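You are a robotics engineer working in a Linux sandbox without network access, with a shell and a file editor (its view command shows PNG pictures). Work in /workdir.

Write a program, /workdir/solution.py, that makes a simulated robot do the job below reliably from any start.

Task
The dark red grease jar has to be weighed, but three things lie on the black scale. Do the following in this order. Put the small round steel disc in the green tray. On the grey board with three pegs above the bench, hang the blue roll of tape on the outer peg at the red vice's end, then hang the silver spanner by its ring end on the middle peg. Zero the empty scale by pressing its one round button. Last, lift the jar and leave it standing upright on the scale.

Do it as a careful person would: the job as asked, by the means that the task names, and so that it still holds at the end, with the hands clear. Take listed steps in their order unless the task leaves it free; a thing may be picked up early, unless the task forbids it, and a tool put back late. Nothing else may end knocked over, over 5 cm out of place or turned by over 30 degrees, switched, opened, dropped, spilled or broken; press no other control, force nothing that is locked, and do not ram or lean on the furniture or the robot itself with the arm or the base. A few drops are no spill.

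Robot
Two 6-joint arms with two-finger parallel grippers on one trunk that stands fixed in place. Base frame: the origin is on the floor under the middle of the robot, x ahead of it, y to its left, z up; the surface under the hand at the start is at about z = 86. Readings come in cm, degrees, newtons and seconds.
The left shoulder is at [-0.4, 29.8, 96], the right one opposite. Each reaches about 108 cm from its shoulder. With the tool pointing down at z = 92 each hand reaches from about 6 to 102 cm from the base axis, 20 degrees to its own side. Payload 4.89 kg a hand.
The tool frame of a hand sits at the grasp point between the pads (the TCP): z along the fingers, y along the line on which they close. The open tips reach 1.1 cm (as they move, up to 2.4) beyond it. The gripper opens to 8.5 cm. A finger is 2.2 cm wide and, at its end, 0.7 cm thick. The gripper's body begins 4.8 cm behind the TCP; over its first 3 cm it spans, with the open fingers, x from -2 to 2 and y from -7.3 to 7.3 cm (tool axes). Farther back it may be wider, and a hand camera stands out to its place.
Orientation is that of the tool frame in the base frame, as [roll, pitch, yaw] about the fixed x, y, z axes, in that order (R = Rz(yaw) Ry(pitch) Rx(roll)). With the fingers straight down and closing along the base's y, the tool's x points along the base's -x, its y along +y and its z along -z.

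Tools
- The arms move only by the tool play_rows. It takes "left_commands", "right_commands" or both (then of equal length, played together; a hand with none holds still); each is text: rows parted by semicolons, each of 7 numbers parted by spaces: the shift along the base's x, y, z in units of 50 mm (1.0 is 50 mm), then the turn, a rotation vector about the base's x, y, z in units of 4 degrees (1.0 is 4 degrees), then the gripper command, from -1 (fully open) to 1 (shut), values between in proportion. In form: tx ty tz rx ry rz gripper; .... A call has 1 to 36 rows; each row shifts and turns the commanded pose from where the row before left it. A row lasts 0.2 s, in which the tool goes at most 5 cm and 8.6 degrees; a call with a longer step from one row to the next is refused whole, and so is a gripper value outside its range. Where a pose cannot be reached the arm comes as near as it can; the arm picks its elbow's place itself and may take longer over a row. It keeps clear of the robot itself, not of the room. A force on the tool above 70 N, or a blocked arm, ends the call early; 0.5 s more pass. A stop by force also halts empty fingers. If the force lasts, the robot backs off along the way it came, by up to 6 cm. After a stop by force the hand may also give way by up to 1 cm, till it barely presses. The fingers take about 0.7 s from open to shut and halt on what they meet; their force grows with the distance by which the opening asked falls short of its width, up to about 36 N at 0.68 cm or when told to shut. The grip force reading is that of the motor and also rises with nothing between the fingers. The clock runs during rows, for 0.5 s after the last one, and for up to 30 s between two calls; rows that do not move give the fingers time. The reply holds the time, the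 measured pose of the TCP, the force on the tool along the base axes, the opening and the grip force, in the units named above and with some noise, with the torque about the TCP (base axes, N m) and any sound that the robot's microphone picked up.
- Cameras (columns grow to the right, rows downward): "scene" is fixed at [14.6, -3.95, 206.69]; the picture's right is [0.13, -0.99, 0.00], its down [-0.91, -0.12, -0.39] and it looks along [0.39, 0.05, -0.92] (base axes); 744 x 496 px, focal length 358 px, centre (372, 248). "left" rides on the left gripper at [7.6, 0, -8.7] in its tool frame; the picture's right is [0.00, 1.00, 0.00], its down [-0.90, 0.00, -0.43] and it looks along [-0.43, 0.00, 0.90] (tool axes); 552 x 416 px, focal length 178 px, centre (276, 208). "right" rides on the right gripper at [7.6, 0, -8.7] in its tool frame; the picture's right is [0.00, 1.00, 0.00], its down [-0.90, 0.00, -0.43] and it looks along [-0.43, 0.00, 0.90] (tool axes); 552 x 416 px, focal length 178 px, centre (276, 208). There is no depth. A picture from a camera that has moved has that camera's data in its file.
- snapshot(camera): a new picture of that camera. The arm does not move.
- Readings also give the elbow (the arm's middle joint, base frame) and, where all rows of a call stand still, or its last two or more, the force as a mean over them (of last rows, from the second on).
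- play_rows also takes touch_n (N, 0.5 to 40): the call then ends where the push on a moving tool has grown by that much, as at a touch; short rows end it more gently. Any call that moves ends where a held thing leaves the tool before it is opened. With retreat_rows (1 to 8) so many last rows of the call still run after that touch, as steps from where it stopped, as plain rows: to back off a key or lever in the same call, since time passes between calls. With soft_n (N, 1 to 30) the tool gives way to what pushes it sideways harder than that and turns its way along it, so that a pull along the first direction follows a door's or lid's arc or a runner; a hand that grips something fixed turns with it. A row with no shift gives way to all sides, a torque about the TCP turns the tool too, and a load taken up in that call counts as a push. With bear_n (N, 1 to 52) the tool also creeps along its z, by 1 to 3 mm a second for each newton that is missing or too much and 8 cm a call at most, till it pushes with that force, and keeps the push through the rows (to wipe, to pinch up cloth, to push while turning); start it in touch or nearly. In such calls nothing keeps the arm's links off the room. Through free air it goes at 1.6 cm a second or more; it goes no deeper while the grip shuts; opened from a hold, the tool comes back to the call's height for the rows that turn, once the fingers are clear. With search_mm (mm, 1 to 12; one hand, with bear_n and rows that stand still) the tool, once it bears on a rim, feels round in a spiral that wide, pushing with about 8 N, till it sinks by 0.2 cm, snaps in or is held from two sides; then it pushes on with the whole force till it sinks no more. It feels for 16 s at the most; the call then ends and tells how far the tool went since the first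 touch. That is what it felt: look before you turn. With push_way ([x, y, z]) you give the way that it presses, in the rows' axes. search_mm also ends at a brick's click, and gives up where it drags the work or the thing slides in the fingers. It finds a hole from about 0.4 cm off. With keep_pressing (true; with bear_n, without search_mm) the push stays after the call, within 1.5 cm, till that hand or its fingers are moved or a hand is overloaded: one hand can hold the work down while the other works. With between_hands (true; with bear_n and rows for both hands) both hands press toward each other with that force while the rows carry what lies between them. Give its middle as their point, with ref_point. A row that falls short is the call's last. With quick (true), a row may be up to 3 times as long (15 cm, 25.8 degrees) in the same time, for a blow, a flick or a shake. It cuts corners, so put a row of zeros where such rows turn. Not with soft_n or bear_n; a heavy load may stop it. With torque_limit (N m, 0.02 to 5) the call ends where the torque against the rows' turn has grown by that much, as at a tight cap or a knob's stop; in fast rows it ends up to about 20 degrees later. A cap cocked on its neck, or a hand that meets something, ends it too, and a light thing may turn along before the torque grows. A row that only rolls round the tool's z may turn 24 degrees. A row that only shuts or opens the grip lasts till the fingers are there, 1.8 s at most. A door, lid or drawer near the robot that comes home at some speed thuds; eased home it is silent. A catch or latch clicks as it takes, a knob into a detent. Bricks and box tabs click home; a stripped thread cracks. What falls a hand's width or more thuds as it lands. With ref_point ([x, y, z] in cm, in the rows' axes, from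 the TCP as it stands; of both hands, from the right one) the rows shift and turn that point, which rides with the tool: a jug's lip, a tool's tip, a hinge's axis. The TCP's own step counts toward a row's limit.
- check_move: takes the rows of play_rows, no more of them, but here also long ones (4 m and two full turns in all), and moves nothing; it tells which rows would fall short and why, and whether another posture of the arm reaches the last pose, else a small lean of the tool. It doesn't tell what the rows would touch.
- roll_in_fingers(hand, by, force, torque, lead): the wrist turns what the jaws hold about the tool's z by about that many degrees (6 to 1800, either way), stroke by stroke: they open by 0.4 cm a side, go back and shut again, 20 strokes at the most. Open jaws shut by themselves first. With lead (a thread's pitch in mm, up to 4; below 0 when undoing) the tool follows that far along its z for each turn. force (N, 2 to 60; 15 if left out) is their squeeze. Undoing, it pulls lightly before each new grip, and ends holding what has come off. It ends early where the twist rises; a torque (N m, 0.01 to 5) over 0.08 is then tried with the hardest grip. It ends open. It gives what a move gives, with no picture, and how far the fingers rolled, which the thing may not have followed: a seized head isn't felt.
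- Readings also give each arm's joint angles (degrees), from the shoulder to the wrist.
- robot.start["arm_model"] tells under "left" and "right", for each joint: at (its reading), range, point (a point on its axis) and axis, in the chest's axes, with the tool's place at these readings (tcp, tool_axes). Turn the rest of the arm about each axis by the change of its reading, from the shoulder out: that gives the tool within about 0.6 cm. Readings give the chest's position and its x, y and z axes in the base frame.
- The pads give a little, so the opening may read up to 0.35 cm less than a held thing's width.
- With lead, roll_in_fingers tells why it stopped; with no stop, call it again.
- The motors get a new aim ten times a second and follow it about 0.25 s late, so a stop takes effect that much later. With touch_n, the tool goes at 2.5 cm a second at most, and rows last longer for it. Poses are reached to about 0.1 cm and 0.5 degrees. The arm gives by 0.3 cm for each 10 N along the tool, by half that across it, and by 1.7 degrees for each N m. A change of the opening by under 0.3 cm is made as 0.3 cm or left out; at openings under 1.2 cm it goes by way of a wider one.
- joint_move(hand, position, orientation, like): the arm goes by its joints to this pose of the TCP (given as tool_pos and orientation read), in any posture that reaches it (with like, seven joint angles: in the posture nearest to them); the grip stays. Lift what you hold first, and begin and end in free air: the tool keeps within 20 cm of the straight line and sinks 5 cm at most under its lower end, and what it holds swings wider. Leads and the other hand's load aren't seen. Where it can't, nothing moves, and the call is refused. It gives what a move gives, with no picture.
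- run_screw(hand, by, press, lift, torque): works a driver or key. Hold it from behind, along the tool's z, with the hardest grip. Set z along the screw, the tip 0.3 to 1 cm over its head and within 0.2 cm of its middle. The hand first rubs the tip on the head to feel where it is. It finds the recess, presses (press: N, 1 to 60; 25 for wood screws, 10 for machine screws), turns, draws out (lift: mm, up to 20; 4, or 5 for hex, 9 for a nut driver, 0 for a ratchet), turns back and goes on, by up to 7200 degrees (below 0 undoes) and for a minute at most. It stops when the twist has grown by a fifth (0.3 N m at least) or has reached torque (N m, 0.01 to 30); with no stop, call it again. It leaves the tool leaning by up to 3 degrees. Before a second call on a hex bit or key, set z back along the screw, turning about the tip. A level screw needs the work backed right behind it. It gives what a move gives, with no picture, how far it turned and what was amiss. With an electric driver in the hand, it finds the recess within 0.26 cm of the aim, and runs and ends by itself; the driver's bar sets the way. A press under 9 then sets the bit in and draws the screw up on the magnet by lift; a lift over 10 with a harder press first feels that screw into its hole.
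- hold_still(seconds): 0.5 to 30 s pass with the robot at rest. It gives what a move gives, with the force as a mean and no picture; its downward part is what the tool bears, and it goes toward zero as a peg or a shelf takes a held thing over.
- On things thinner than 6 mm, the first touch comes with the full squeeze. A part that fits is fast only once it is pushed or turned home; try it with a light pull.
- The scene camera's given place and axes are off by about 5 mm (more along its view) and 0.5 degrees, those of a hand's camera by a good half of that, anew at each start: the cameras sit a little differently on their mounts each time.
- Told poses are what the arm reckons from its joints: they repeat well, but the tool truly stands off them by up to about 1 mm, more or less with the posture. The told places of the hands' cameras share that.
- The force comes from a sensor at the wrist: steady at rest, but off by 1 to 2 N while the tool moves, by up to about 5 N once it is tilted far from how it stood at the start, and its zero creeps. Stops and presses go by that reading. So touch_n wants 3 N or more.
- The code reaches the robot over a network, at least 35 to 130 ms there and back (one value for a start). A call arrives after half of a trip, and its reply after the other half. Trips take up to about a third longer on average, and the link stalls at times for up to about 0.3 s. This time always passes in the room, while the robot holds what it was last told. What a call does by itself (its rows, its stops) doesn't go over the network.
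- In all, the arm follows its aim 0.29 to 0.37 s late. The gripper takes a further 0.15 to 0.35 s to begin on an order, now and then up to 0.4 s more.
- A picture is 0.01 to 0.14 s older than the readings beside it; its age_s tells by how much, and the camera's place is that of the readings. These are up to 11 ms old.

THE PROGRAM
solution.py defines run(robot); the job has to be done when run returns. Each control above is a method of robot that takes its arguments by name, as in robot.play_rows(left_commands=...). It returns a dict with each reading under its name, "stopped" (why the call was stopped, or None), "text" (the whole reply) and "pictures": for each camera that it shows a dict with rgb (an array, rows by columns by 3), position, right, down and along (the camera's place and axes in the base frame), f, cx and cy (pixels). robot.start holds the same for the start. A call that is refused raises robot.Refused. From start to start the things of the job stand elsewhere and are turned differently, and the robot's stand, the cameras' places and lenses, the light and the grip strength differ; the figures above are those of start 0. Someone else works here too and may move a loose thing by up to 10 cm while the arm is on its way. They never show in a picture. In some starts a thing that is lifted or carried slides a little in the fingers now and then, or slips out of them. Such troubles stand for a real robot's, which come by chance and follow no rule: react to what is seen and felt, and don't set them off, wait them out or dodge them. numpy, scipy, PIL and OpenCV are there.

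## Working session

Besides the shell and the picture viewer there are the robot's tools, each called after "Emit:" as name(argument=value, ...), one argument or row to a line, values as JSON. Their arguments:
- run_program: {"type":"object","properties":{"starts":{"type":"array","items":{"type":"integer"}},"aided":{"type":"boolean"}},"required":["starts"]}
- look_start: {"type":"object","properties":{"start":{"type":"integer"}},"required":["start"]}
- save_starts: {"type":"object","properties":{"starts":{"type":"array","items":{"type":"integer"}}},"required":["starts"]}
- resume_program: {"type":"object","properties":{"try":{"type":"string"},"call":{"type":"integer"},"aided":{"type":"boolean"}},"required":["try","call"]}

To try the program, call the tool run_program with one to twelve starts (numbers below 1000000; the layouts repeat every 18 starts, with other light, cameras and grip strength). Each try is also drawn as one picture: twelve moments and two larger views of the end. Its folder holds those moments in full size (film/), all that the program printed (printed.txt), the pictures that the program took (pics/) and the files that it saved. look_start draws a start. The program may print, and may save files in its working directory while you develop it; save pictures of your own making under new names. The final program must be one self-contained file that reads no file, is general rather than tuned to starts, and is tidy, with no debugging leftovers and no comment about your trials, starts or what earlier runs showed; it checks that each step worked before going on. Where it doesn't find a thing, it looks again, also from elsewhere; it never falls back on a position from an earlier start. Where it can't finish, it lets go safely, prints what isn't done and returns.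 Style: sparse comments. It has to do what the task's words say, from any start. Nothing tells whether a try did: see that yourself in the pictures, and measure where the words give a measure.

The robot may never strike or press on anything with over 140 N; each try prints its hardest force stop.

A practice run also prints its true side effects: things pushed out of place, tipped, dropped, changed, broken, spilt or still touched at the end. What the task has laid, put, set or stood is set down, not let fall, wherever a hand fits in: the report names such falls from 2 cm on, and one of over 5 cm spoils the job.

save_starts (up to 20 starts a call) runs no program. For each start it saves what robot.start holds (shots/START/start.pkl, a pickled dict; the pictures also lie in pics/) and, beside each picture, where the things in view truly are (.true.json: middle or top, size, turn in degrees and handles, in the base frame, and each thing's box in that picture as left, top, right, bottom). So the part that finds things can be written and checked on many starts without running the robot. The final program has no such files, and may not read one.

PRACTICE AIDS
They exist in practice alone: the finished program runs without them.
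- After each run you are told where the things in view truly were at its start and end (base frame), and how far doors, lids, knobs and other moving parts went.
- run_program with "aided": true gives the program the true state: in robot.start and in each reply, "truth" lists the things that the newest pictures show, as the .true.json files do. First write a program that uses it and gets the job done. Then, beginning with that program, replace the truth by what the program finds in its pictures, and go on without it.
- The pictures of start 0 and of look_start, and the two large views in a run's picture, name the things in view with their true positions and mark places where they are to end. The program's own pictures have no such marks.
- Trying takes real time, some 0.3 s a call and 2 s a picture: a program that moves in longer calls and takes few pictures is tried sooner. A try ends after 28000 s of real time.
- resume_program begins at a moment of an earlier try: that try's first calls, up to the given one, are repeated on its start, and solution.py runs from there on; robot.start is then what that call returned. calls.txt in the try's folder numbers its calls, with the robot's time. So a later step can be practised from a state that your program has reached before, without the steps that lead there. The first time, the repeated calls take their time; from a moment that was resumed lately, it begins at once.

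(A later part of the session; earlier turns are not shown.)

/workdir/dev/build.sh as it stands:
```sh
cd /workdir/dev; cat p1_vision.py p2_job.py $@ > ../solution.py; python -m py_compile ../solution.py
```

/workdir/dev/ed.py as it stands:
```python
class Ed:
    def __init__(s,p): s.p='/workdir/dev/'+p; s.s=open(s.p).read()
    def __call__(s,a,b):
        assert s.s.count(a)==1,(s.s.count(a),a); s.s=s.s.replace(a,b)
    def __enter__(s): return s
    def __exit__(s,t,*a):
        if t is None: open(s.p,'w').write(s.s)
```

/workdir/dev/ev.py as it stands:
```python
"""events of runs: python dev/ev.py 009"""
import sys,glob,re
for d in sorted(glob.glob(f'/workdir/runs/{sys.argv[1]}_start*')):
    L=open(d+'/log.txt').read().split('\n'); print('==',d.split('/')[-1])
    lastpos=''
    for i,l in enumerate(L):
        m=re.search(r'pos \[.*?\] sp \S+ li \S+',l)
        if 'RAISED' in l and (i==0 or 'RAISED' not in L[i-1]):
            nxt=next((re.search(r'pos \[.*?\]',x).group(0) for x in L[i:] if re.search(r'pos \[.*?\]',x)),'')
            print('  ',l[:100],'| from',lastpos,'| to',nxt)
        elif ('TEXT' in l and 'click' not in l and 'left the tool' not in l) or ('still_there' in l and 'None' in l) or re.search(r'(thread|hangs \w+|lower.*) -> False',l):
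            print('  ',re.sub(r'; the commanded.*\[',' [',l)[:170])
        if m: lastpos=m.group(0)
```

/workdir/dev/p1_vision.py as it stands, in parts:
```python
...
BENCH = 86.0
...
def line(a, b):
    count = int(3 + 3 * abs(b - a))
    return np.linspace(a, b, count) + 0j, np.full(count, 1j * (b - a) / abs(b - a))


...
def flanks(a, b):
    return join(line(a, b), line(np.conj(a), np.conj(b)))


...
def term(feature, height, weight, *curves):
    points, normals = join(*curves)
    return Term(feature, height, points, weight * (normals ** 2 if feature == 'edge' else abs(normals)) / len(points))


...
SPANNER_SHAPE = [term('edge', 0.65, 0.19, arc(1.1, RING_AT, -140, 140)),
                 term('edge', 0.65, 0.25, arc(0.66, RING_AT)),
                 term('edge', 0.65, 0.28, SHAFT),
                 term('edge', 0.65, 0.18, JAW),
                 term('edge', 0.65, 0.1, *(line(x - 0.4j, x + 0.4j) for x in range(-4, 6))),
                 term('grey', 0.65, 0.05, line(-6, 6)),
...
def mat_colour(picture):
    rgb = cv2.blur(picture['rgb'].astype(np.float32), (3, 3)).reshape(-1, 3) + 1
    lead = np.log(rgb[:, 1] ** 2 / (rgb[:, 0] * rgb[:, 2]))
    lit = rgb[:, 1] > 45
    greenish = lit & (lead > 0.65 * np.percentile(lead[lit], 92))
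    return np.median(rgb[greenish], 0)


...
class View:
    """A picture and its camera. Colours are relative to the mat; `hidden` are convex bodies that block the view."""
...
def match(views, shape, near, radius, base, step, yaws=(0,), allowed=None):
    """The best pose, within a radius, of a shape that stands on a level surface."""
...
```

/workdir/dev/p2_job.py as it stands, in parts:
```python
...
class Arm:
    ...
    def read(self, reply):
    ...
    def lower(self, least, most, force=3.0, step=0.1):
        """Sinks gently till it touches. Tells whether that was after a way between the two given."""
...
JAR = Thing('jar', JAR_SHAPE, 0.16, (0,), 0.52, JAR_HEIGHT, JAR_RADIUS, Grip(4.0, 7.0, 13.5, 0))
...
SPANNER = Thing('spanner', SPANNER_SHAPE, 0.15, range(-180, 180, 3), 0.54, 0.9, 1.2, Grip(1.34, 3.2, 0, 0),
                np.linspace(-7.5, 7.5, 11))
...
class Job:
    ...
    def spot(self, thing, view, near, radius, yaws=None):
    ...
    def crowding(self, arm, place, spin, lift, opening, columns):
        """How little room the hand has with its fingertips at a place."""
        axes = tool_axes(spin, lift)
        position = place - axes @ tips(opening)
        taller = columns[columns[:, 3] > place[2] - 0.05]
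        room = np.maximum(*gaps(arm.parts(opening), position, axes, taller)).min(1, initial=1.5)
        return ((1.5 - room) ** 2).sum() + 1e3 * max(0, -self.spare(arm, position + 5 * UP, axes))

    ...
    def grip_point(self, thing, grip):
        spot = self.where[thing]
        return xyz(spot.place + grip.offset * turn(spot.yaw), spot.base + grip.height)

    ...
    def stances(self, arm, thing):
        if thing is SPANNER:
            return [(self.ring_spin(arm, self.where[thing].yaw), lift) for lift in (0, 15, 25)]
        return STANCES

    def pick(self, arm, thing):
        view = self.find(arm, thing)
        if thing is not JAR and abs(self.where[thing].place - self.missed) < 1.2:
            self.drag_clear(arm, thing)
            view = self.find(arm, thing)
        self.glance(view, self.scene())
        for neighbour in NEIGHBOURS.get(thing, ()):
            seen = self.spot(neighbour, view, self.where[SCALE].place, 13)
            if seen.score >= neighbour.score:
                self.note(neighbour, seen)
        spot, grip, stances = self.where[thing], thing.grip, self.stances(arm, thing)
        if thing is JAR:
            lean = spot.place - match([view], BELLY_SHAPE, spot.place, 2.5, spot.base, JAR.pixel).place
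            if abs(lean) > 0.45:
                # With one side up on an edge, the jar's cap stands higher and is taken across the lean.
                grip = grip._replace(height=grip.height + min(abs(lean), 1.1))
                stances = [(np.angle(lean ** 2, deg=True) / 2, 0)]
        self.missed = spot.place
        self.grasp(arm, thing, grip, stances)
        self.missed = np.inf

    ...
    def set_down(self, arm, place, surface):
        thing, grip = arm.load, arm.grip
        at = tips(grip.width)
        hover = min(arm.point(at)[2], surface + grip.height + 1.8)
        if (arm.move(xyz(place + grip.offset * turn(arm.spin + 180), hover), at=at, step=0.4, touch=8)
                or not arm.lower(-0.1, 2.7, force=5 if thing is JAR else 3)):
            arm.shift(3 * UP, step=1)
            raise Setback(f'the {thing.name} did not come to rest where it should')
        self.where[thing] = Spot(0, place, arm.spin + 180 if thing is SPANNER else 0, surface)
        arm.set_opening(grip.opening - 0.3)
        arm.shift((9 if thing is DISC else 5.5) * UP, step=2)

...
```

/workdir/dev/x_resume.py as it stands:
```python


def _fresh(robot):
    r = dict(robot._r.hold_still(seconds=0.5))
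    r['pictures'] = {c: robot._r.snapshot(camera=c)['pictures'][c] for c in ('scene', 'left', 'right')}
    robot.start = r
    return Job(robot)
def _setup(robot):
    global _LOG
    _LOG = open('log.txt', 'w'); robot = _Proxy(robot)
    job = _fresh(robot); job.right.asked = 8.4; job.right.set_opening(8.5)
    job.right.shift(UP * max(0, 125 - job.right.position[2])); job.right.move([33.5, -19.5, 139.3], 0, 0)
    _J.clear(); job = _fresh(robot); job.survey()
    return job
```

View /tmp/a.png

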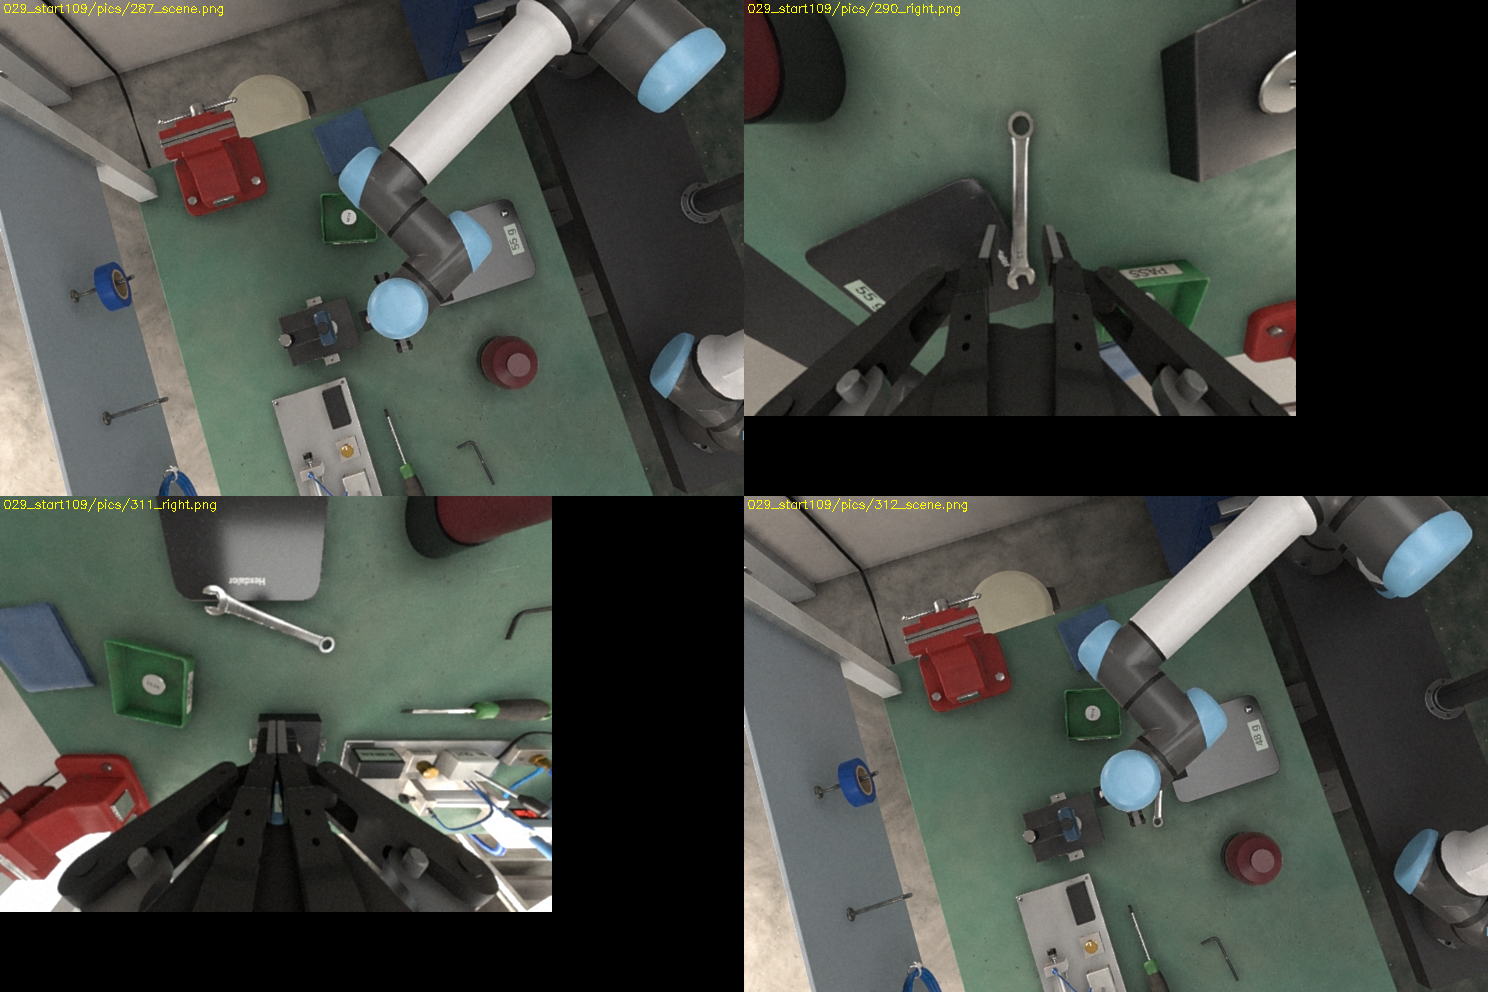

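```bash
cd /workdir; python - <<'E'
from PIL import Image
d='runs/029_start109/pics/'
ims=[Image.open(d+n).crop(b).resize((800,480),Image.LANCZOS) for n,b in (('297_right.png',(170,70,370,190)),('311_right.png',(170,70,370,190)),('316_right.png',(170,70,370,190)),('323_right.png',(170,70,370,190)))]
m=Image.new('RGB',(1600,960))
for i,im in enumerate(ims): m.paste(im,(800*(i%2),480*(i//2)))
m.save('/tmp/a.png')
E
ls runs/029_start109/pics | sed -n 60,110p | grep png | tr '\n' ' '
```

```text
297_right.png 311_right.png 312_scene.png 316_right.png 318_right.png 323_right.png 337_right.png 338_scene.png 341_right.png 344_right.png 346_right.png 348_right.png 350_right.png 353_right.png 355_right.png 359_right.png 363_right.png 367_right.png 371_right.png 373_right.png 376_right.png 380_right.png 384_right.png 387_right.png 391_right.png 394_right.png 
```

View /tmp/a.png

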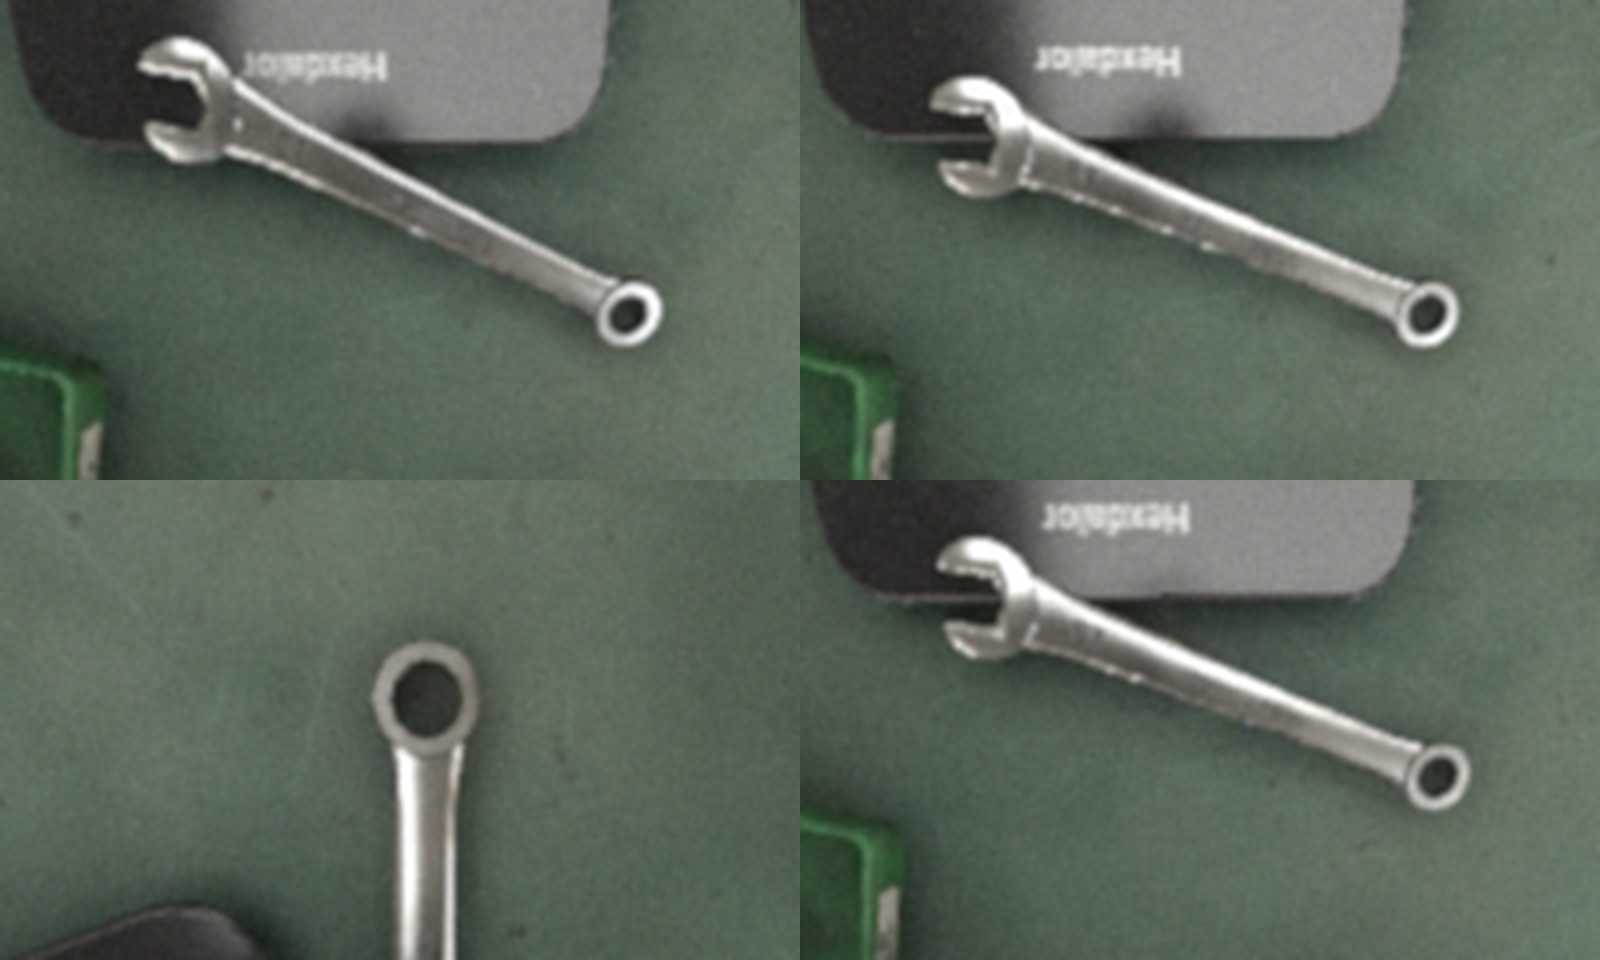

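```bash
cd /workdir; python - <<'E'
from PIL import Image
d='runs/029_start109/pics/'
ims=[Image.open(d+n).crop(b).resize((800,480),Image.LANCZOS) for n,b in (('337_right.png',(170,70,370,190)),('344_right.png',(100,70,300,190)))]
m=Image.new('RGB',(1600,480))
for i,im in enumerate(ims): m.paste(im,(800*(i%2),480*(i//2)))
m.save('/tmp/a.png')
E
```

```text
(no output)
```

View /tmp/a.png

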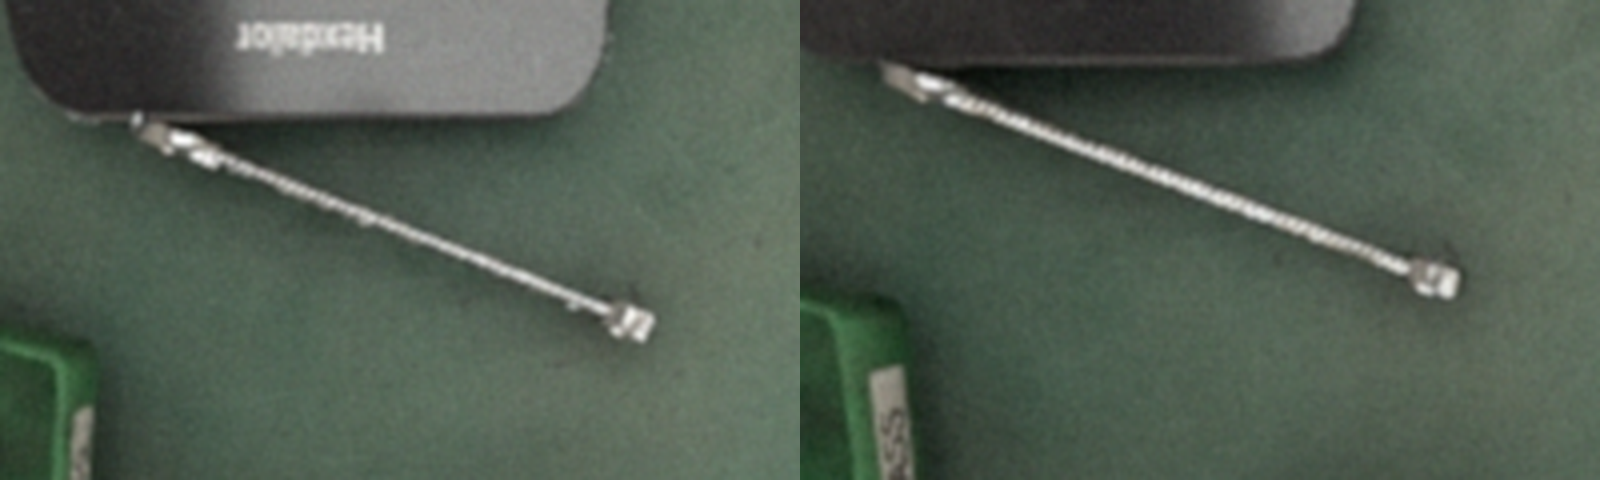

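```bash
cd /workdir/dev; python - <<'E'
from ed import Ed
with Ed('p2_job.py') as rep:
    rep("""        self.missed = spot.place
""", """        if thing is SPANNER and spot.base == BENCH:
            columns = self.columns((thing,))
            grip = min((grip._replace(offset=offset) for offset in np.arange(-4.5, 4.6, 0.5)),
                       key=lambda option: 0.05 * abs(option.offset)
                       + self.crowding(arm, self.grip_point(thing, option), *stances[0], grip.opening, columns))
        self.missed = spot.place
""")
    rep("or not arm.lower(-0.1, 2.7, force=5 if thing is JAR else 3)):", "or not arm.lower(-0.1, 4 if thing is SPANNER else 2.7, force=5 if thing is JAR else 3)):")
E
cd ..; sh dev/build.sh p3_log.py x_resume.py x_a.py; grep still_there runs/028_start109/log.txt | awk '{print $6}' | tr -d '[' | sort -n | head -20 | tr '\n' ' '
```

```text
None None 0.46 0.50 0.52 0.53 0.53 0.53 0.53 0.54 0.54 0.55 0.55 0.55 0.55 0.56 0.56 0.56 0.56 0.57 
```

Emit:
resume_program(
  try="025_start109",
  call=160,
  aided=true,
)

```text
start 109: the program ran to its end; ended at 1012 s after 475 calls; force stops 0; side effects: none; picture: runs/030_start109/film.png
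truly, at the start (base frame, cm): steel setting disc middle [39.5, -7.2, 88.3], turned 180.0 degrees; green pass tray middle [64.6, -18.9, 87.5], turned 165.0 degrees; insulating tape middle [41.3, -0.5, 88.7], turned -90.0 degrees; right peg top [98.0, -12.0, 132.3], turned -90.0 degrees; spanner middle [51.3, -3.0, 88.2], turned -79.0 degrees; middle peg top [98.0, 4.0, 132.3], turned -90.0 degrees; parts scale tare button middle [34.4, -10.0, 87.9], slid to -0.0 (shut 0.0, open 0.2); grease jar middle [44.5, 17.6, 93.5], turned 152.0 degrees; parts scale pan top [44.8, -4.5, 87.8], turned -90.0 degrees
truly, at the end (base frame, cm): steel setting disc middle [64.6, -19.1, 86.9], turned 61.0 degrees; green pass tray middle [64.6, -18.9, 87.5], turned 165.0 degrees; insulating tape middle [97.4, -12.0, 130.6], turned 90.0 degrees; right peg top [98.0, -12.0, 132.3], turned -90.0 degrees; spanner middle [43.6, 7.7, 87.2], turned -26.0 degrees; middle peg top [98.0, 4.0, 132.3], turned -90.0 degrees; parts scale tare button middle [34.4, -10.0, 87.9], slid to -0.0 (shut 0.0, open 0.2); grease jar middle [44.5, 17.6, 93.5], turned 152.0 degrees; parts scale pan top [44.8, -4.5, 87.8], turned -90.0 degrees; vice jaw middle [87.0, -41.1, 93.0], slid to -0.0 (shut 0.0, open 8.0); vice screw bar middle [87.0, -48.5, 90.6], turned to -0.0 degrees (shut 0.0, open 200.0); blue rag middle [59.9, -34.5, 86.3], its own corners [[54.0, -29.5, 86.1], [53.9, -30.1, 86.3], [54.1, -30.1, 86.5], [54.4, -29.6, 86.6]], 27% lying open; gauge plunger middle [75.0, 1.0, 98.5], slid to -0.0 (shut 0.0, open 4.0)
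truly, parts that move: parts scale tare button slides from 0 (shut) to 2 (open) mm: -0 at the start, -0 to -0 on the way, -0 at the end; gauge plunger slides from 0 (shut) to 40 (open) mm: -0 at the start, -0 to -0 on the way, -0 at the end; vice jaw slides from 0 (shut) to 80 (open) mm: -0 at the start, -0 to -0 on the way, -0 at the end; vice screw bar turns from 0 (shut) to 200 (open) degrees: -0 at the start, -0 to -0 on the way, -0 at the end; throttle knob turns from -90 (shut) to 90 (open) degrees: 90 at the start, 90 to 90 on the way, 90 at the end; hand valve lever turns from -20 (shut) to 20 (open) degrees: -20 at the start, -20 to -20 on the way, -20 at the end; test cylinder rod slides from 0 (shut) to 60 (open) mm: 0 at the start, 0 to 0 on the way, 0 at the end; blue release sleeve slides from 0 (shut) to 5 (open) mm: -0 at the start, -0 to -0 on the way, -0 at the end
Trying again: the hand met something over the spanner.
Trying again: the spanner slipped out of the fingers.
== 0 call 107 out 0.2 side 0 ([53.7, -1.2, 88.0], -130.0)
== 1 call 140 out 1.2 side -1 ([48.0, -14.2, 87.8], -86.0)
== 2 call 173 out 0.1 side 0 ([54.6, -2.7, 87.9], 28.0)
Trying again: the spanner does not lie as expected.
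== 3 call 246 out -0.3 side -1 ([47.0, -13.2, 88.0], 67.0)
Trying again: the spanner slipped out of the fingers.
== 4 call 309 out 1.3 side 0 ([56.1, 0.2, 87.4], 74.0)
== 5 call 342 out 0.5 side 1 ([43.1, 4.2, 88.0], -33.0)
Trying again: the spanner does not lie as expected.
FAILED the spanner was not found ([43.6, 7.7, 87.2], -26.0)
```

```bash
cd /workdir; python dev/ev.py 030 | grep -v "out of reach" | cut -c1-200; awk '$1>=340 && $1<=400' runs/030_start109/log.txt | grep -v HELD | cut -c1-150
```

```text
== 030_start109
    29 312.6 grasp RAISED Setback('the hand met something over the spanner') | from pos [44.82 -14.50 90.12] sp 181 li 0 | to pos [44.79 -14.50 95.08]
    73 401.5 move RAISED Slip('the spanner slipped out of the fingers') | from pos [56.38 -9.29 91.69] sp 182 li 0 | to pos [56.06 -9.09 91.72]
   182 588.9 still_there spanner -> None 
   182 588.9 grasp RAISED Setback('the spanner does not lie as expected') | from pos [58.34 -0.62 90.28] sp 27 li 0 | to pos [58.25 -0.57 95.26]
   275 734.4 move RAISED Slip('the spanner slipped out of the fingers') | from pos [46.83 -15.84 88.81] sp 88 li -0 | to pos [46.80 -15.85 91.80]
   349 850.6 still_there spanner -> None 
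   349 850.6 grasp RAISED Setback('the spanner does not lie as expected') | from pos [39.05 6.96 93.74] sp -32 li 0 | to pos [38.99 6.92 98.71]
340 837.1 move [39.50 6.26 92.02] -> False pos [39.46 6.23 92.02] sp -33 li 0 F [ 0.4 -0.6 -0.7] op 1.27
341 838.6 set_opening 3.20 -> None pos [39.46 6.23 92.02] sp -33 li 0 F [ 0.3 -0.8  0.6] op 3.20
342 839.7 move [39.46 6.23 97.02] -> False pos [39.50 6.20 97.03] sp -33 li 0 F [-0.2 -0.3 -0.6] op 3.20
343 841.4 move [33.17 10.34 86.00] -> False pos [39.54 6.23 103.28] sp -33 li 0 F [ 0.5 -0.4 -0.7] op 3.20
344 843.2 move [39.46 6.23 86.00] -> False pos [47.10 6.23 103.34] sp 0 li 0 F [ 0.  -0.1 -0.3] op 3.15
345 843.2 PIC 71 right
345 843.2 spot spanner -> [0.81 (42.86 4.58) 148.20 86.00] 
345 843.2 note spanner [0.81 (42.86 4.58) 148.20 86.00] -> None 
346 843.2 PIC 72 scene
346 843.2 spot jar -> [0.68 (44.25 17.38) 0 86.00] 
346 843.2 spot jar -> [0.76 (44.48 17.93) 0 86.00] 
346 843.2 spot tray -> [0.53 (61.80 -17.60) 163.83 86.00] 
346 843.2 spot tray -> [0.84 (64.62 -18.11) 165.16 86.00] 
346 843.2 stance [39.03 6.95 86.00] -> [-31.80 0] 
346 843.2 set_opening 3.20 -> None pos [47.10 6.23 103.34] sp 0 li 0 F [ 0.  -0.1 -0.3] op 3.15
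347 845.9 move [39.03 6.95 101.03] -> False pos [39.00 6.92 103.30] sp -32 li 0 F [ 0.4 -0.3  0.9] op 3.20
348 850.6 move [39.03 6.95 91.40] -> False pos [39.05 6.96 93.74] sp -32 li 0 F [-0.3  0.1  0.1] op 3.15
349 850.6 PIC 73 right
349 850.6 still_there spanner -> None 
349 850.6 grasp RAISED Setback('the spanner does not lie as expected')
350 852.3 move [39.05 6.96 98.74] -> False pos [38.99 6.92 98.71] sp -32 li 0 F [ 0.1  0.1 -0.6] op 3.20
351 853.6 move [32.50 10.99 86.00] -> False pos [38.95 7.00 103.30] sp -32 li 0 F [ 0.3 -0.3  0.2] op 3.20
352 855.8 move [42.86 4.58 86.00] -> False pos [50.51 4.50 103.31] sp 0 li 0 F [-0.5 -0.1  0.1] op 3.20
353 855.8 PIC 74 right
353 855.8 spot spanner -> [0.83 (42.66 4.69) 148.20 86.00] 
353 855.8 note spanner [0.83 (42.66 4.69) 148.20 86.00] -> None 
353 855.8 stance [42.66 4.69 86.90] -> [-31.80 0] 
354 857.9 set_opening 0 -> None pos [50.50 4.52 103.30] sp 0 li 0 F [-0.7  0.2  0.1] op 0.00
355 859.6 move [42.66 4.69 100.91] -> False pos [42.64 4.68 103.30] sp -32 li 0 F [ 0.7 -0.3  0.1] op 0.00
356 864.9 move [42.66 4.69 89.50] -> False pos [42.69 4.73 91.87] sp -32 li 0 F [ 0.4 -0.4  0.3] op 0.00
357 868.4 move [42.69 4.73 87.87] t4 -> True pos [42.65 4.71 90.64] sp -32 li 0 F [ 0.  -0.4  1.1] op 0.00
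357 868.4 lower -0.30 4 -> True 
358 870.2 move [41.78 5.21 90.49] t15 -> False pos [41.77 5.25 90.51] sp -32 li 0 F [ 1.  -0.3 -0.1] op 0.00
359 873.2 move [41.77 5.25 86.51] t4 -> True pos [41.72 5.19 89.61] sp -32 li 0 F [ 0.5 -0.4  1. ] op 0.00
359 873.2 lower -0.30 4 -> True 
360 874.9 move [40.85 5.69 89.46] t15 -> False pos [40.94 5.74 89.50] sp -32 li 0 F [ 0.7 -0.1  0.6] op 0.00
361 876.8 move [40.94 5.74 85.50] t4 -> True pos [40.94 5.73 89.12] sp -32 li 0 F [ 0.1 -0.4  1.2] op 0.00
361 876.8 lower -0.30 4 -> True 
362 878.5 move [40.07 6.23 88.97] t15 -> False pos [40.07 6.19 88.94] sp -32 li 0 F [-0.6 -0.3 -0.3] op 0.00
363 880.9 move [40.07 6.19 84.94] t4 -> True pos [40.07 6.19 88.39] sp -32 li 0 F [0.  0.2 1. ] op 0.00
363 880.9 lower -0.30 4 -> True 
364 882.7 move [39.20 6.69 88.24] t15 -> False pos [39.28 6.68 88.40] sp -32 li 0 F [ 1.5 -1.1  4.8] op 0.00
365 884.1 move [39.28 6.68 84.40] t4 -> True pos [39.26 6.67 88.40] sp -32 li 0 F [0.8 0.6 0.8] op 0.00
365 884.1 lower -0.30 4 -> True 
366 885.8 move [38.39 7.17 88.25] t15 -> False pos [38.49 7.20 88.41] sp -32 li 0 F [ 3.1 -2.4  4.9] op 0.00
367 887.2 move [38.49 7.20 84.41] t4 -> True pos [38.44 7.25 88.41] sp -32 li 0 F [ 1.1 -0.6  1. ] op 0.00
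367 887.2 lower -0.30 4 -> True 
368 888.9 move [37.57 7.75 88.26] t15 -> False pos [37.62 7.71 88.40] sp -32 li 0 F [ 3.4 -0.7  5.3] op 0.00
369 890.5 move [37.62 7.71 91.40] -> False pos [37.53 7.70 91.23] sp -32 li 0 F [-0.3 -0.2 -0.4] op 0.00
370 892.6 move [31.01 11.67 86.00] -> False pos [37.52 7.74 103.31] sp -32 li 0 F [0.1 0.1 0.5] op 0.00
371 894.5 move [42.66 4.69 86.00] -> False pos [50.22 4.68 103.34] sp 0 li 0 F [0.3 0.  0.4] op 0.00
372 894.5 PIC 75 right
372 894.5 spot spanner -> [0.33 (43.28 7.96) 157.74 86.00] 
373 894.5 PIC 76 scene
373 894.5 match [0.51 (75.79 19.75) -91.23 86.00]
373 894.5 match [0.51 (75.72 19.54) -92.21 87.80]
374 898.4 move [42.59 4.78 94.31] -> False pos [50.17 4.72 111.56] sp 0 li 0 F [ 0.1  0.  -0.7] op 0.00
375 901.5 move [75.79 19.75 94.31] -> False pos [71.13 19.78 112.68] sp 0 li 38 F [-0.9  0.   0. ] op 0.00
376 901.5 PIC 77 right
376 901.5 spot spanner -> [0.49 (75.61 28.86) -87.56 86.00] 
377 903.3 TEXT None ['right hand out of reach, approached as far as the arm can: row 3 (row 3: joint 3 at its end (1 is at the shoulder); short by 1.5
377 903.3 move [75.61 28.86 94.38] -> False pos [70.93 27.42 112.56] sp 0 li 38 F [ 0.4 -0.8 -0.5] op 0.00
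378 904.5 move [75.61 28.86 90.31] -> False pos [70.94 28.75 108.71] sp 0 li 38 F [0.  0.3 0.6] op 0.00
379 904.5 PIC 78 right
379 904.5 spot spanner -> [0.40 (80.24 38.68) 94.27 86.00] 
380 908.2 move [42.92 8.00 90.38] -> False pos [50.53 8.11 107.63] sp 0 li 0 F [ 0.  -0.2  0.7] op 0.00
381 909.4 move [42.92 8.00 86.00] -> False pos [50.51 7.98 103.30] sp 0 li 0 F [ 0.3 -0.4  1.3] op 0.00
382 909.4 PIC 79 right
382 909.4 spot spanner -> [0.34 (43.65 7.73) 156.77 86.00] 
383 911.6 move [28.00 8.00 86.05] -> False pos [35.61 8.00 103.36] sp 0 li 0 F [ 0.3 -0.2  0.4] op 0.00
384 911.6 PIC 80 right
384 911.6 spot spanner -> [0.24 (25.85 -1.67) -90.08 86.00] 
385 914.6 move [57.85 8.00 86.01] -> False pos [65.45 7.97 103.35] sp 0 li 0 F [0.  0.1 0.1] op 0.00
386 914.6 PIC 81 right
386 914.6 spot spanner -> [0.23 (58.83 1.34) -8.84 86.00] 
387 917.5 move [42.92 -12.00 86.10] -> False pos [50.49 -12.06 103.34] sp 0 li 0 F [ 0.  -0.1 -0.7] op 0.00
388 917.5 PIC 82 right
388 917.5 spot spanner -> [0.27 (44.20 -2.57) 82.57 87.80] 
389 919.7 move [28.00 -12.00 86.00] -> False pos [35.60 -11.97 103.34] sp 0 li 0 F [ 1.1 -0.1  0.3] op 0.00
390 919.7 PIC 83 right
390 919.7 spot spanner -> [0.23 (25.81 -11.45) -89.76 86.00] 
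391 922.8 move [57.85 -12.00 86.04] -> False pos [65.50 -11.97 103.31] sp 0 li 0 F [-0.1 -0.4  0.2] op 0.00
392 922.8 PIC 84 right
392 922.8 spot spanner -> [0.31 (53.28 -11.32) -89.77 87.80] 
393 926.4 move [42.92 28.00 86.05] -> False pos [50.52 27.92 103.34] sp 0 li 0 F [-0.5 -0.3  0.5] op 0.00
394 926.4 PIC 85 right
394 926.4 spot spanner -> [0.28 (38.21 18.42) -101.31 86.00] 
395 928.4 move [28.00 28.00 86.00] -> False pos [35.60 28.02 103.35] sp 0 li 0 F [ 0.2 -0.5 -0.2] op 0.00
396 928.4 PIC 86 right
396 928.4 spot spanner -> [0.24 (25.76 16.85) -89.41 86.00] 
397 931.3 move [57.85 28.00 86.05] -> False pos [60.68 27.97 104.66] sp 0 li 15 F [-0.3 -0.1  0. ] op 0.00
398 931.3 PIC 87 right
398 931.3 spot spanner -> [0.33 (69.54 27.95) -94.40 86.00] 
399 933.2 TEXT None ['right hand out of reach, approached as far as the arm can: row 4 (row 4: joint 3 at its end (1 is at the shoulder); short by 1.7
399 933.2 move [57.75 27.91 94.12] -> False pos [60.54 27.79 109.47] sp 0 li 15 F [ 0.4  0.1 -0.6] op 0.00
400 935.4 move [72.78 8.00 94.12] -> False pos [75.62 7.98 112.83] sp 0 li 15 F [0.1 0.4 0.2] op 0.00
```

```bash
cd /workdir; ls dev; ls runs/030_start109/pics | grep png | tail -45 | tr '\n' ' '; cat runs/030_start109/pics/$(ls runs/030_start109/pics | grep right.json | tail -1) | head -c 700; sed -n 1,30p runs/030_start109/calls.txt | cut -c1-150 | head -5; grep -n "PIC" runs/030_start109/log.txt | awk '$1~/:(182|349|372|382)$/ || $2==182' | head
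```

```text
aided.py
build.sh
data.py
ed.py
ev.py
final_v1.py
final_v2.py
fit_sp.py
geo.py
harness.py
items.py
lib0.py
mont.py
p1_vision.py
p1_vision_v2.py
p2_job.py
p2_job_v1.py
p2_job_v2.py
p3_log.py
pics.py
ringdata.py
scores.py
show.py
x_a.py
x_btn.py
x_carry.py
x_resume.py
536_right.png 537_scene.png 540_right.png 542_right.png 556_right.png 558_right.png 568_right.png 569_scene.png 572_right.png 573_scene.png 576_right.png 580_right.png 600_right.png 601_scene.png 604_right.png 607_right.png 610_right.png 612_right.png 614_right.png 616_right.png 618_right.png 620_right.png 622_right.png 624_right.png 626_right.png 629_right.png 631_right.png 634_right.png 639_right.png 643_right.png 646_right.png 648_right.png 652_right.png 655_right.png 658_right.png 661_right.png 663_right.png 666_right.png 671_right.png 674_right.png 677_right.png 680_right.png 683_right.png 684_right.png 685_scene.png {"position": [79.24, -36.8, 117.43], "right": [-0.0045, 1.0, -0.0006], "down": [0.6399, 0.0034, 0.7684], "along": [0.7684, 0.0031, -0.6399], "f": 178.5, "cx": 276.0, "cy": 208.0, "age_s": 0.044}1 1.7 s play_rows
2 4.2 s play_rows
3 10.4 s play_rows
4 10.4 s snapshot
5 12.8 s play_rows
332:182 588.9 PIC 39 right
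638:349 850.6 PIC 73 right
672:372 894.5 PIC 75 right
688:382 909.4 PIC 79 right
```

```bash
cd /workdir; cat > dev/edge_ev.py <<'E'
import sys, glob, json, re, numpy as np
from PIL import Image
src=open('/workdir/dev/p1_vision.py').read()+open('/workdir/dev/p2_job.py').read(); exec(src)
def pics(run):
    al=sorted(f for f in glob.glob(f'/workdir/runs/{run}/pics/*.png') if '/000_' not in f)
    n=max(int(m) for m in re.findall(r'PIC (\d+)',open(f'/workdir/runs/{run}/log.txt').read()))
    return al
def load(f):
    p=json.load(open(f[:-4]+'.json')); p['rgb']=np.array(Image.open(f).convert('RGB')); return p
E
python - <<'E'
import sys; sys.path.insert(0,'/workdir/dev')
from edge_ev import *
for run in ('029_start109','030_start109'):
    al=pics(run); print(run,len(al), al[:8])
    print([l for l in open(f'/workdir/runs/{run}/log.txt') if 'PIC' in l][:4], [l for l in open(f'/workdir/runs/{run}/log.txt') if 'PIC' in l][-1])
E
```

```text
029_start109 68 ['/workdir/runs/029_start109/pics/193_scene.png', '/workdir/runs/029_start109/pics/194_left.png', '/workdir/runs/029_start109/pics/195_right.png', '/workdir/runs/029_start109/pics/200_scene.png', '/workdir/runs/029_start109/pics/201_left.png', '/workdir/runs/029_start109/pics/202_right.png', '/workdir/runs/029_start109/pics/206_right.png', '/workdir/runs/029_start109/pics/208_right.png']
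['  7 276.6 PIC 1 right\n', '  9 279.0 PIC 2 right\n', ' 11 281.6 PIC 3 right\n', ' 13 284.2 PIC 4 right\n'] 218 648.0 PIC 58 right

030_start109 125 ['/workdir/runs/030_start109/pics/193_scene.png', '/workdir/runs/030_start109/pics/194_left.png', '/workdir/runs/030_start109/pics/195_right.png', '/workdir/runs/030_start109/pics/200_scene.png', '/workdir/runs/030_start109/pics/201_left.png', '/workdir/runs/030_start109/pics/202_right.png', '/workdir/runs/030_start109/pics/206_right.png', '/workdir/runs/030_start109/pics/208_right.png']
['  7 276.7 PIC 1 right\n', '  9 279.1 PIC 2 right\n', ' 11 281.7 PIC 3 right\n', ' 13 284.3 PIC 4 right\n'] 453 1011.0 PIC 105 right
```

```bash
cd /workdir; cat > /tmp/e1.py <<'E'
import sys; sys.path.insert(0,'/workdir/dev')
from edge_ev import *
from multiprocessing import Pool
EDGE=[term('edge',1.8,0.45,flanks(-6+0.24j,6+0.24j)), term('bright',1.8,0.55,line(-8,8)), term('bright',1.8,-0.55,flanks(-7+0.8j,7+0.8j)), term('mat',1.0,0.0,flanks(-4+1j,4+1j))]
def one(f):
    p=load(f); mat=mat_colour(load(f.rsplit('/',1)[0]+'/202_right.png'))
    v=View(p,mat); near=complex(*p['position'][:2])
    if not 108<p['position'][2]<124 or p['along'][2]>-0.8: return None
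    e=match([v],EDGE,near,15,BENCH,0.15,range(0,180,3)); s=match([v],SPANNER_SHAPE,near,15,BENCH,0.15,SPANNER.yaws)
    return '%s edge %.2f (%.1f %.1f) %.0f | flat %.2f (%.1f %.1f)'%(f[14:],e.score,e.place.real,e.place.imag,e.yaw,s.score,s.place.real,s.place.imag)
fs=[f for r in ('029_start109','030_start109') for f in pics(r) if 'right' in f[-12:]]
with Pool(8) as P:
    for r in P.map(one,fs):
        if r: print(r)
E
nproc; time python /tmp/e1.py
```

```text
2
029_start109/pics/195_right.png edge 0.48 (40.1 -14.2) 178 | flat 0.77 (40.8 -14.5)
029_start109/pics/216_right.png edge 0.68 (40.9 -13.7) 0 | flat 0.78 (40.8 -14.5)
029_start109/pics/219_right.png edge 0.61 (40.8 -13.5) 0 | flat 0.77 (40.8 -14.4)
029_start109/pics/221_right.png edge 0.54 (39.7 -14.2) 179 | flat 0.84 (40.7 -14.5)
029_start109/pics/234_right.png edge 0.53 (40.7 -14.2) -1 | flat 0.85 (40.8 -14.5)
029_start109/pics/248_right.png edge 0.54 (39.6 -16.1) 179 | flat 0.83 (40.8 -16.6)
029_start109/pics/286_right.png edge 0.61 (55.3 -0.6) 65 | flat 0.62 (55.8 -1.1)
029_start109/pics/297_right.png edge 0.64 (55.3 -0.9) 65 | flat 0.67 (55.8 -1.1)
029_start109/pics/311_right.png edge 0.63 (55.4 -2.4) 68 | flat 0.76 (56.4 -1.2)
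029_start109/pics/323_right.png edge 0.66 (55.4 -2.4) 69 | flat 0.77 (56.3 -1.2)
029_start109/pics/337_right.png edge 0.89 (57.0 -1.4) 70 | flat 0.33 (57.3 -1.0)
029_start109/pics/341_right.png edge 0.31 (57.4 -41.9) -0 | flat 0.27 (53.6 -42.0)
029_start109/pics/344_right.png edge 0.92 (57.1 -1.4) 71 | flat 0.36 (57.5 -1.3)
029_start109/pics/346_right.png edge 0.88 (57.0 -1.5) 69 | flat 0.33 (49.3 -4.1)
029_start109/pics/348_right.png edge 0.28 (51.4 18.9) 77 | flat 0.30 (56.5 7.1)
029_start109/pics/350_right.png edge 0.71 (55.9 -4.8) 72 | flat 0.31 (41.4 -0.8)
029_start109/pics/363_right.png edge 0.26 (69.4 -21.4) 76 | flat 0.28 (86.3 -10.9)
029_start109/pics/371_right.png edge 0.31 (42.7 4.1) -0 | flat 0.30 (41.5 7.3)
029_start109/pics/373_right.png edge 0.34 (32.0 -4.7) 92 | flat 0.29 (41.6 -12.2)
029_start109/pics/376_right.png edge 0.37 (69.8 -41.3) -0 | flat 0.29 (65.5 -42.1)
029_start109/pics/380_right.png edge 0.25 (38.7 14.8) 85 | flat 0.30 (56.4 29.0)
029_start109/pics/401_right.png edge 0.32 (51.9 -41.3) 179 | flat 0.27 (50.3 -42.2)
029_start109/pics/404_right.png edge 0.45 (86.4 -28.7) 2 | flat 0.40 (79.3 -39.3)
029_start109/pics/407_right.png edge 0.26 (25.5 25.0) 90 | flat 0.29 (41.6 28.7)
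029_start109/pics/409_right.png edge 0.29 (39.5 -41.1) 179 | flat 0.26 (28.4 -40.7)
030_start109/pics/195_right.png edge 0.48 (40.1 -14.2) 178 | flat 0.77 (40.8 -14.5)
030_start109/pics/216_right.png edge 0.67 (40.9 -13.7) 0 | flat 0.77 (40.8 -14.5)
030_start109/pics/219_right.png edge 0.64 (40.8 -13.5) -0 | flat 0.77 (40.8 -14.4)
030_start109/pics/222_right.png edge 0.54 (40.5 -14.2) -2 | flat 0.81 (40.7 -14.6)
030_start109/pics/235_right.png edge 0.53 (40.7 -14.2) -1 | flat 0.84 (40.8 -14.5)
030_start109/pics/249_right.png edge 0.54 (39.8 -16.6) 179 | flat 0.82 (40.8 -17.1)
030_start109/pics/283_right.png edge 0.38 (53.0 -9.6) 7 | flat 0.62 (52.6 -9.4)
030_start109/pics/319_right.png edge 0.44 (54.9 -0.5) 49 | flat 0.68 (53.9 -0.9)
030_start109/pics/356_right.png edge 0.41 (48.3 -12.8) 95 | flat 0.73 (48.0 -14.0)
030_start109/pics/392_right.png edge 0.54 (53.9 -3.8) 27 | flat 0.54 (54.2 -2.9)
030_start109/pics/402_right.png edge 0.51 (54.2 -3.6) 27 | flat 0.55 (53.8 -3.1)
030_start109/pics/416_right.png edge 0.46 (54.5 -3.4) 22 | flat 0.57 (53.9 -2.6)
030_start109/pics/418_right.png edge 0.53 (55.9 -2.7) 27 | flat 0.50 (53.9 -3.1)
030_start109/pics/432_right.png edge 0.34 (56.0 -0.4) 27 | flat 0.72 (52.1 -1.7)
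030_start109/pics/469_right.png edge 0.63 (46.5 -13.3) 69 | flat 0.66 (46.9 -13.5)
030_start109/pics/501_right.png edge 0.60 (47.1 -12.0) 84 | flat 0.55 (47.1 -11.9)
030_start109/pics/536_right.png edge 0.57 (55.4 0.1) 78 | flat 0.78 (55.9 0.0)
030_start109/pics/572_right.png edge 0.54 (42.9 5.2) 148 | flat 0.80 (42.9 4.6)
030_start109/pics/580_right.png edge 0.50 (42.7 4.8) 154 | flat 0.83 (42.7 4.7)
030_start109/pics/600_right.png edge 0.81 (43.4 7.6) 155 | flat 0.34 (43.6 7.8)
030_start109/pics/610_right.png edge 0.76 (42.2 8.2) 156 | flat 0.34 (43.6 7.8)
030_start109/pics/612_right.png edge 0.39 (43.0 7.8) 156 | flat 0.25 (39.3 9.6)
030_start109/pics/614_right.png edge 0.40 (53.9 -5.4) 90 | flat 0.28 (71.1 8.9)
030_start109/pics/616_right.png edge 0.26 (39.4 -1.6) 2 | flat 0.30 (36.1 -4.4)
030_start109/pics/618_right.png edge 0.30 (30.7 -5.9) 91 | flat 0.29 (41.7 -12.3)
030_start109/pics/620_right.png edge 0.32 (54.9 -5.2) 90 | flat 0.34 (48.8 -4.0)
030_start109/pics/622_right.png edge 0.25 (51.5 16.1) 105 | flat 0.29 (38.7 18.3)
030_start109/pics/624_right.png edge 0.25 (25.5 28.3) 90 | flat 0.28 (41.6 27.3)
030_start109/pics/639_right.png edge 0.26 (65.8 -13.8) 165 | flat 0.30 (86.4 -12.9)
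030_start109/pics/643_right.png edge 0.34 (51.9 -41.2) 180 | flat 0.28 (50.3 -42.2)
030_start109/pics/648_right.png edge 0.29 (39.6 -41.1) 178 | flat 0.29 (28.5 -40.7)
030_start109/pics/652_right.png edge 0.38 (69.3 -41.3) -0 | flat 0.28 (65.8 -36.6)
030_start109/pics/658_right.png edge 0.49 (85.6 -28.8) 2 | flat 0.41 (79.2 -39.3)
real	0m18.329s
user	0m34.800s
sys	0m1.293s
```

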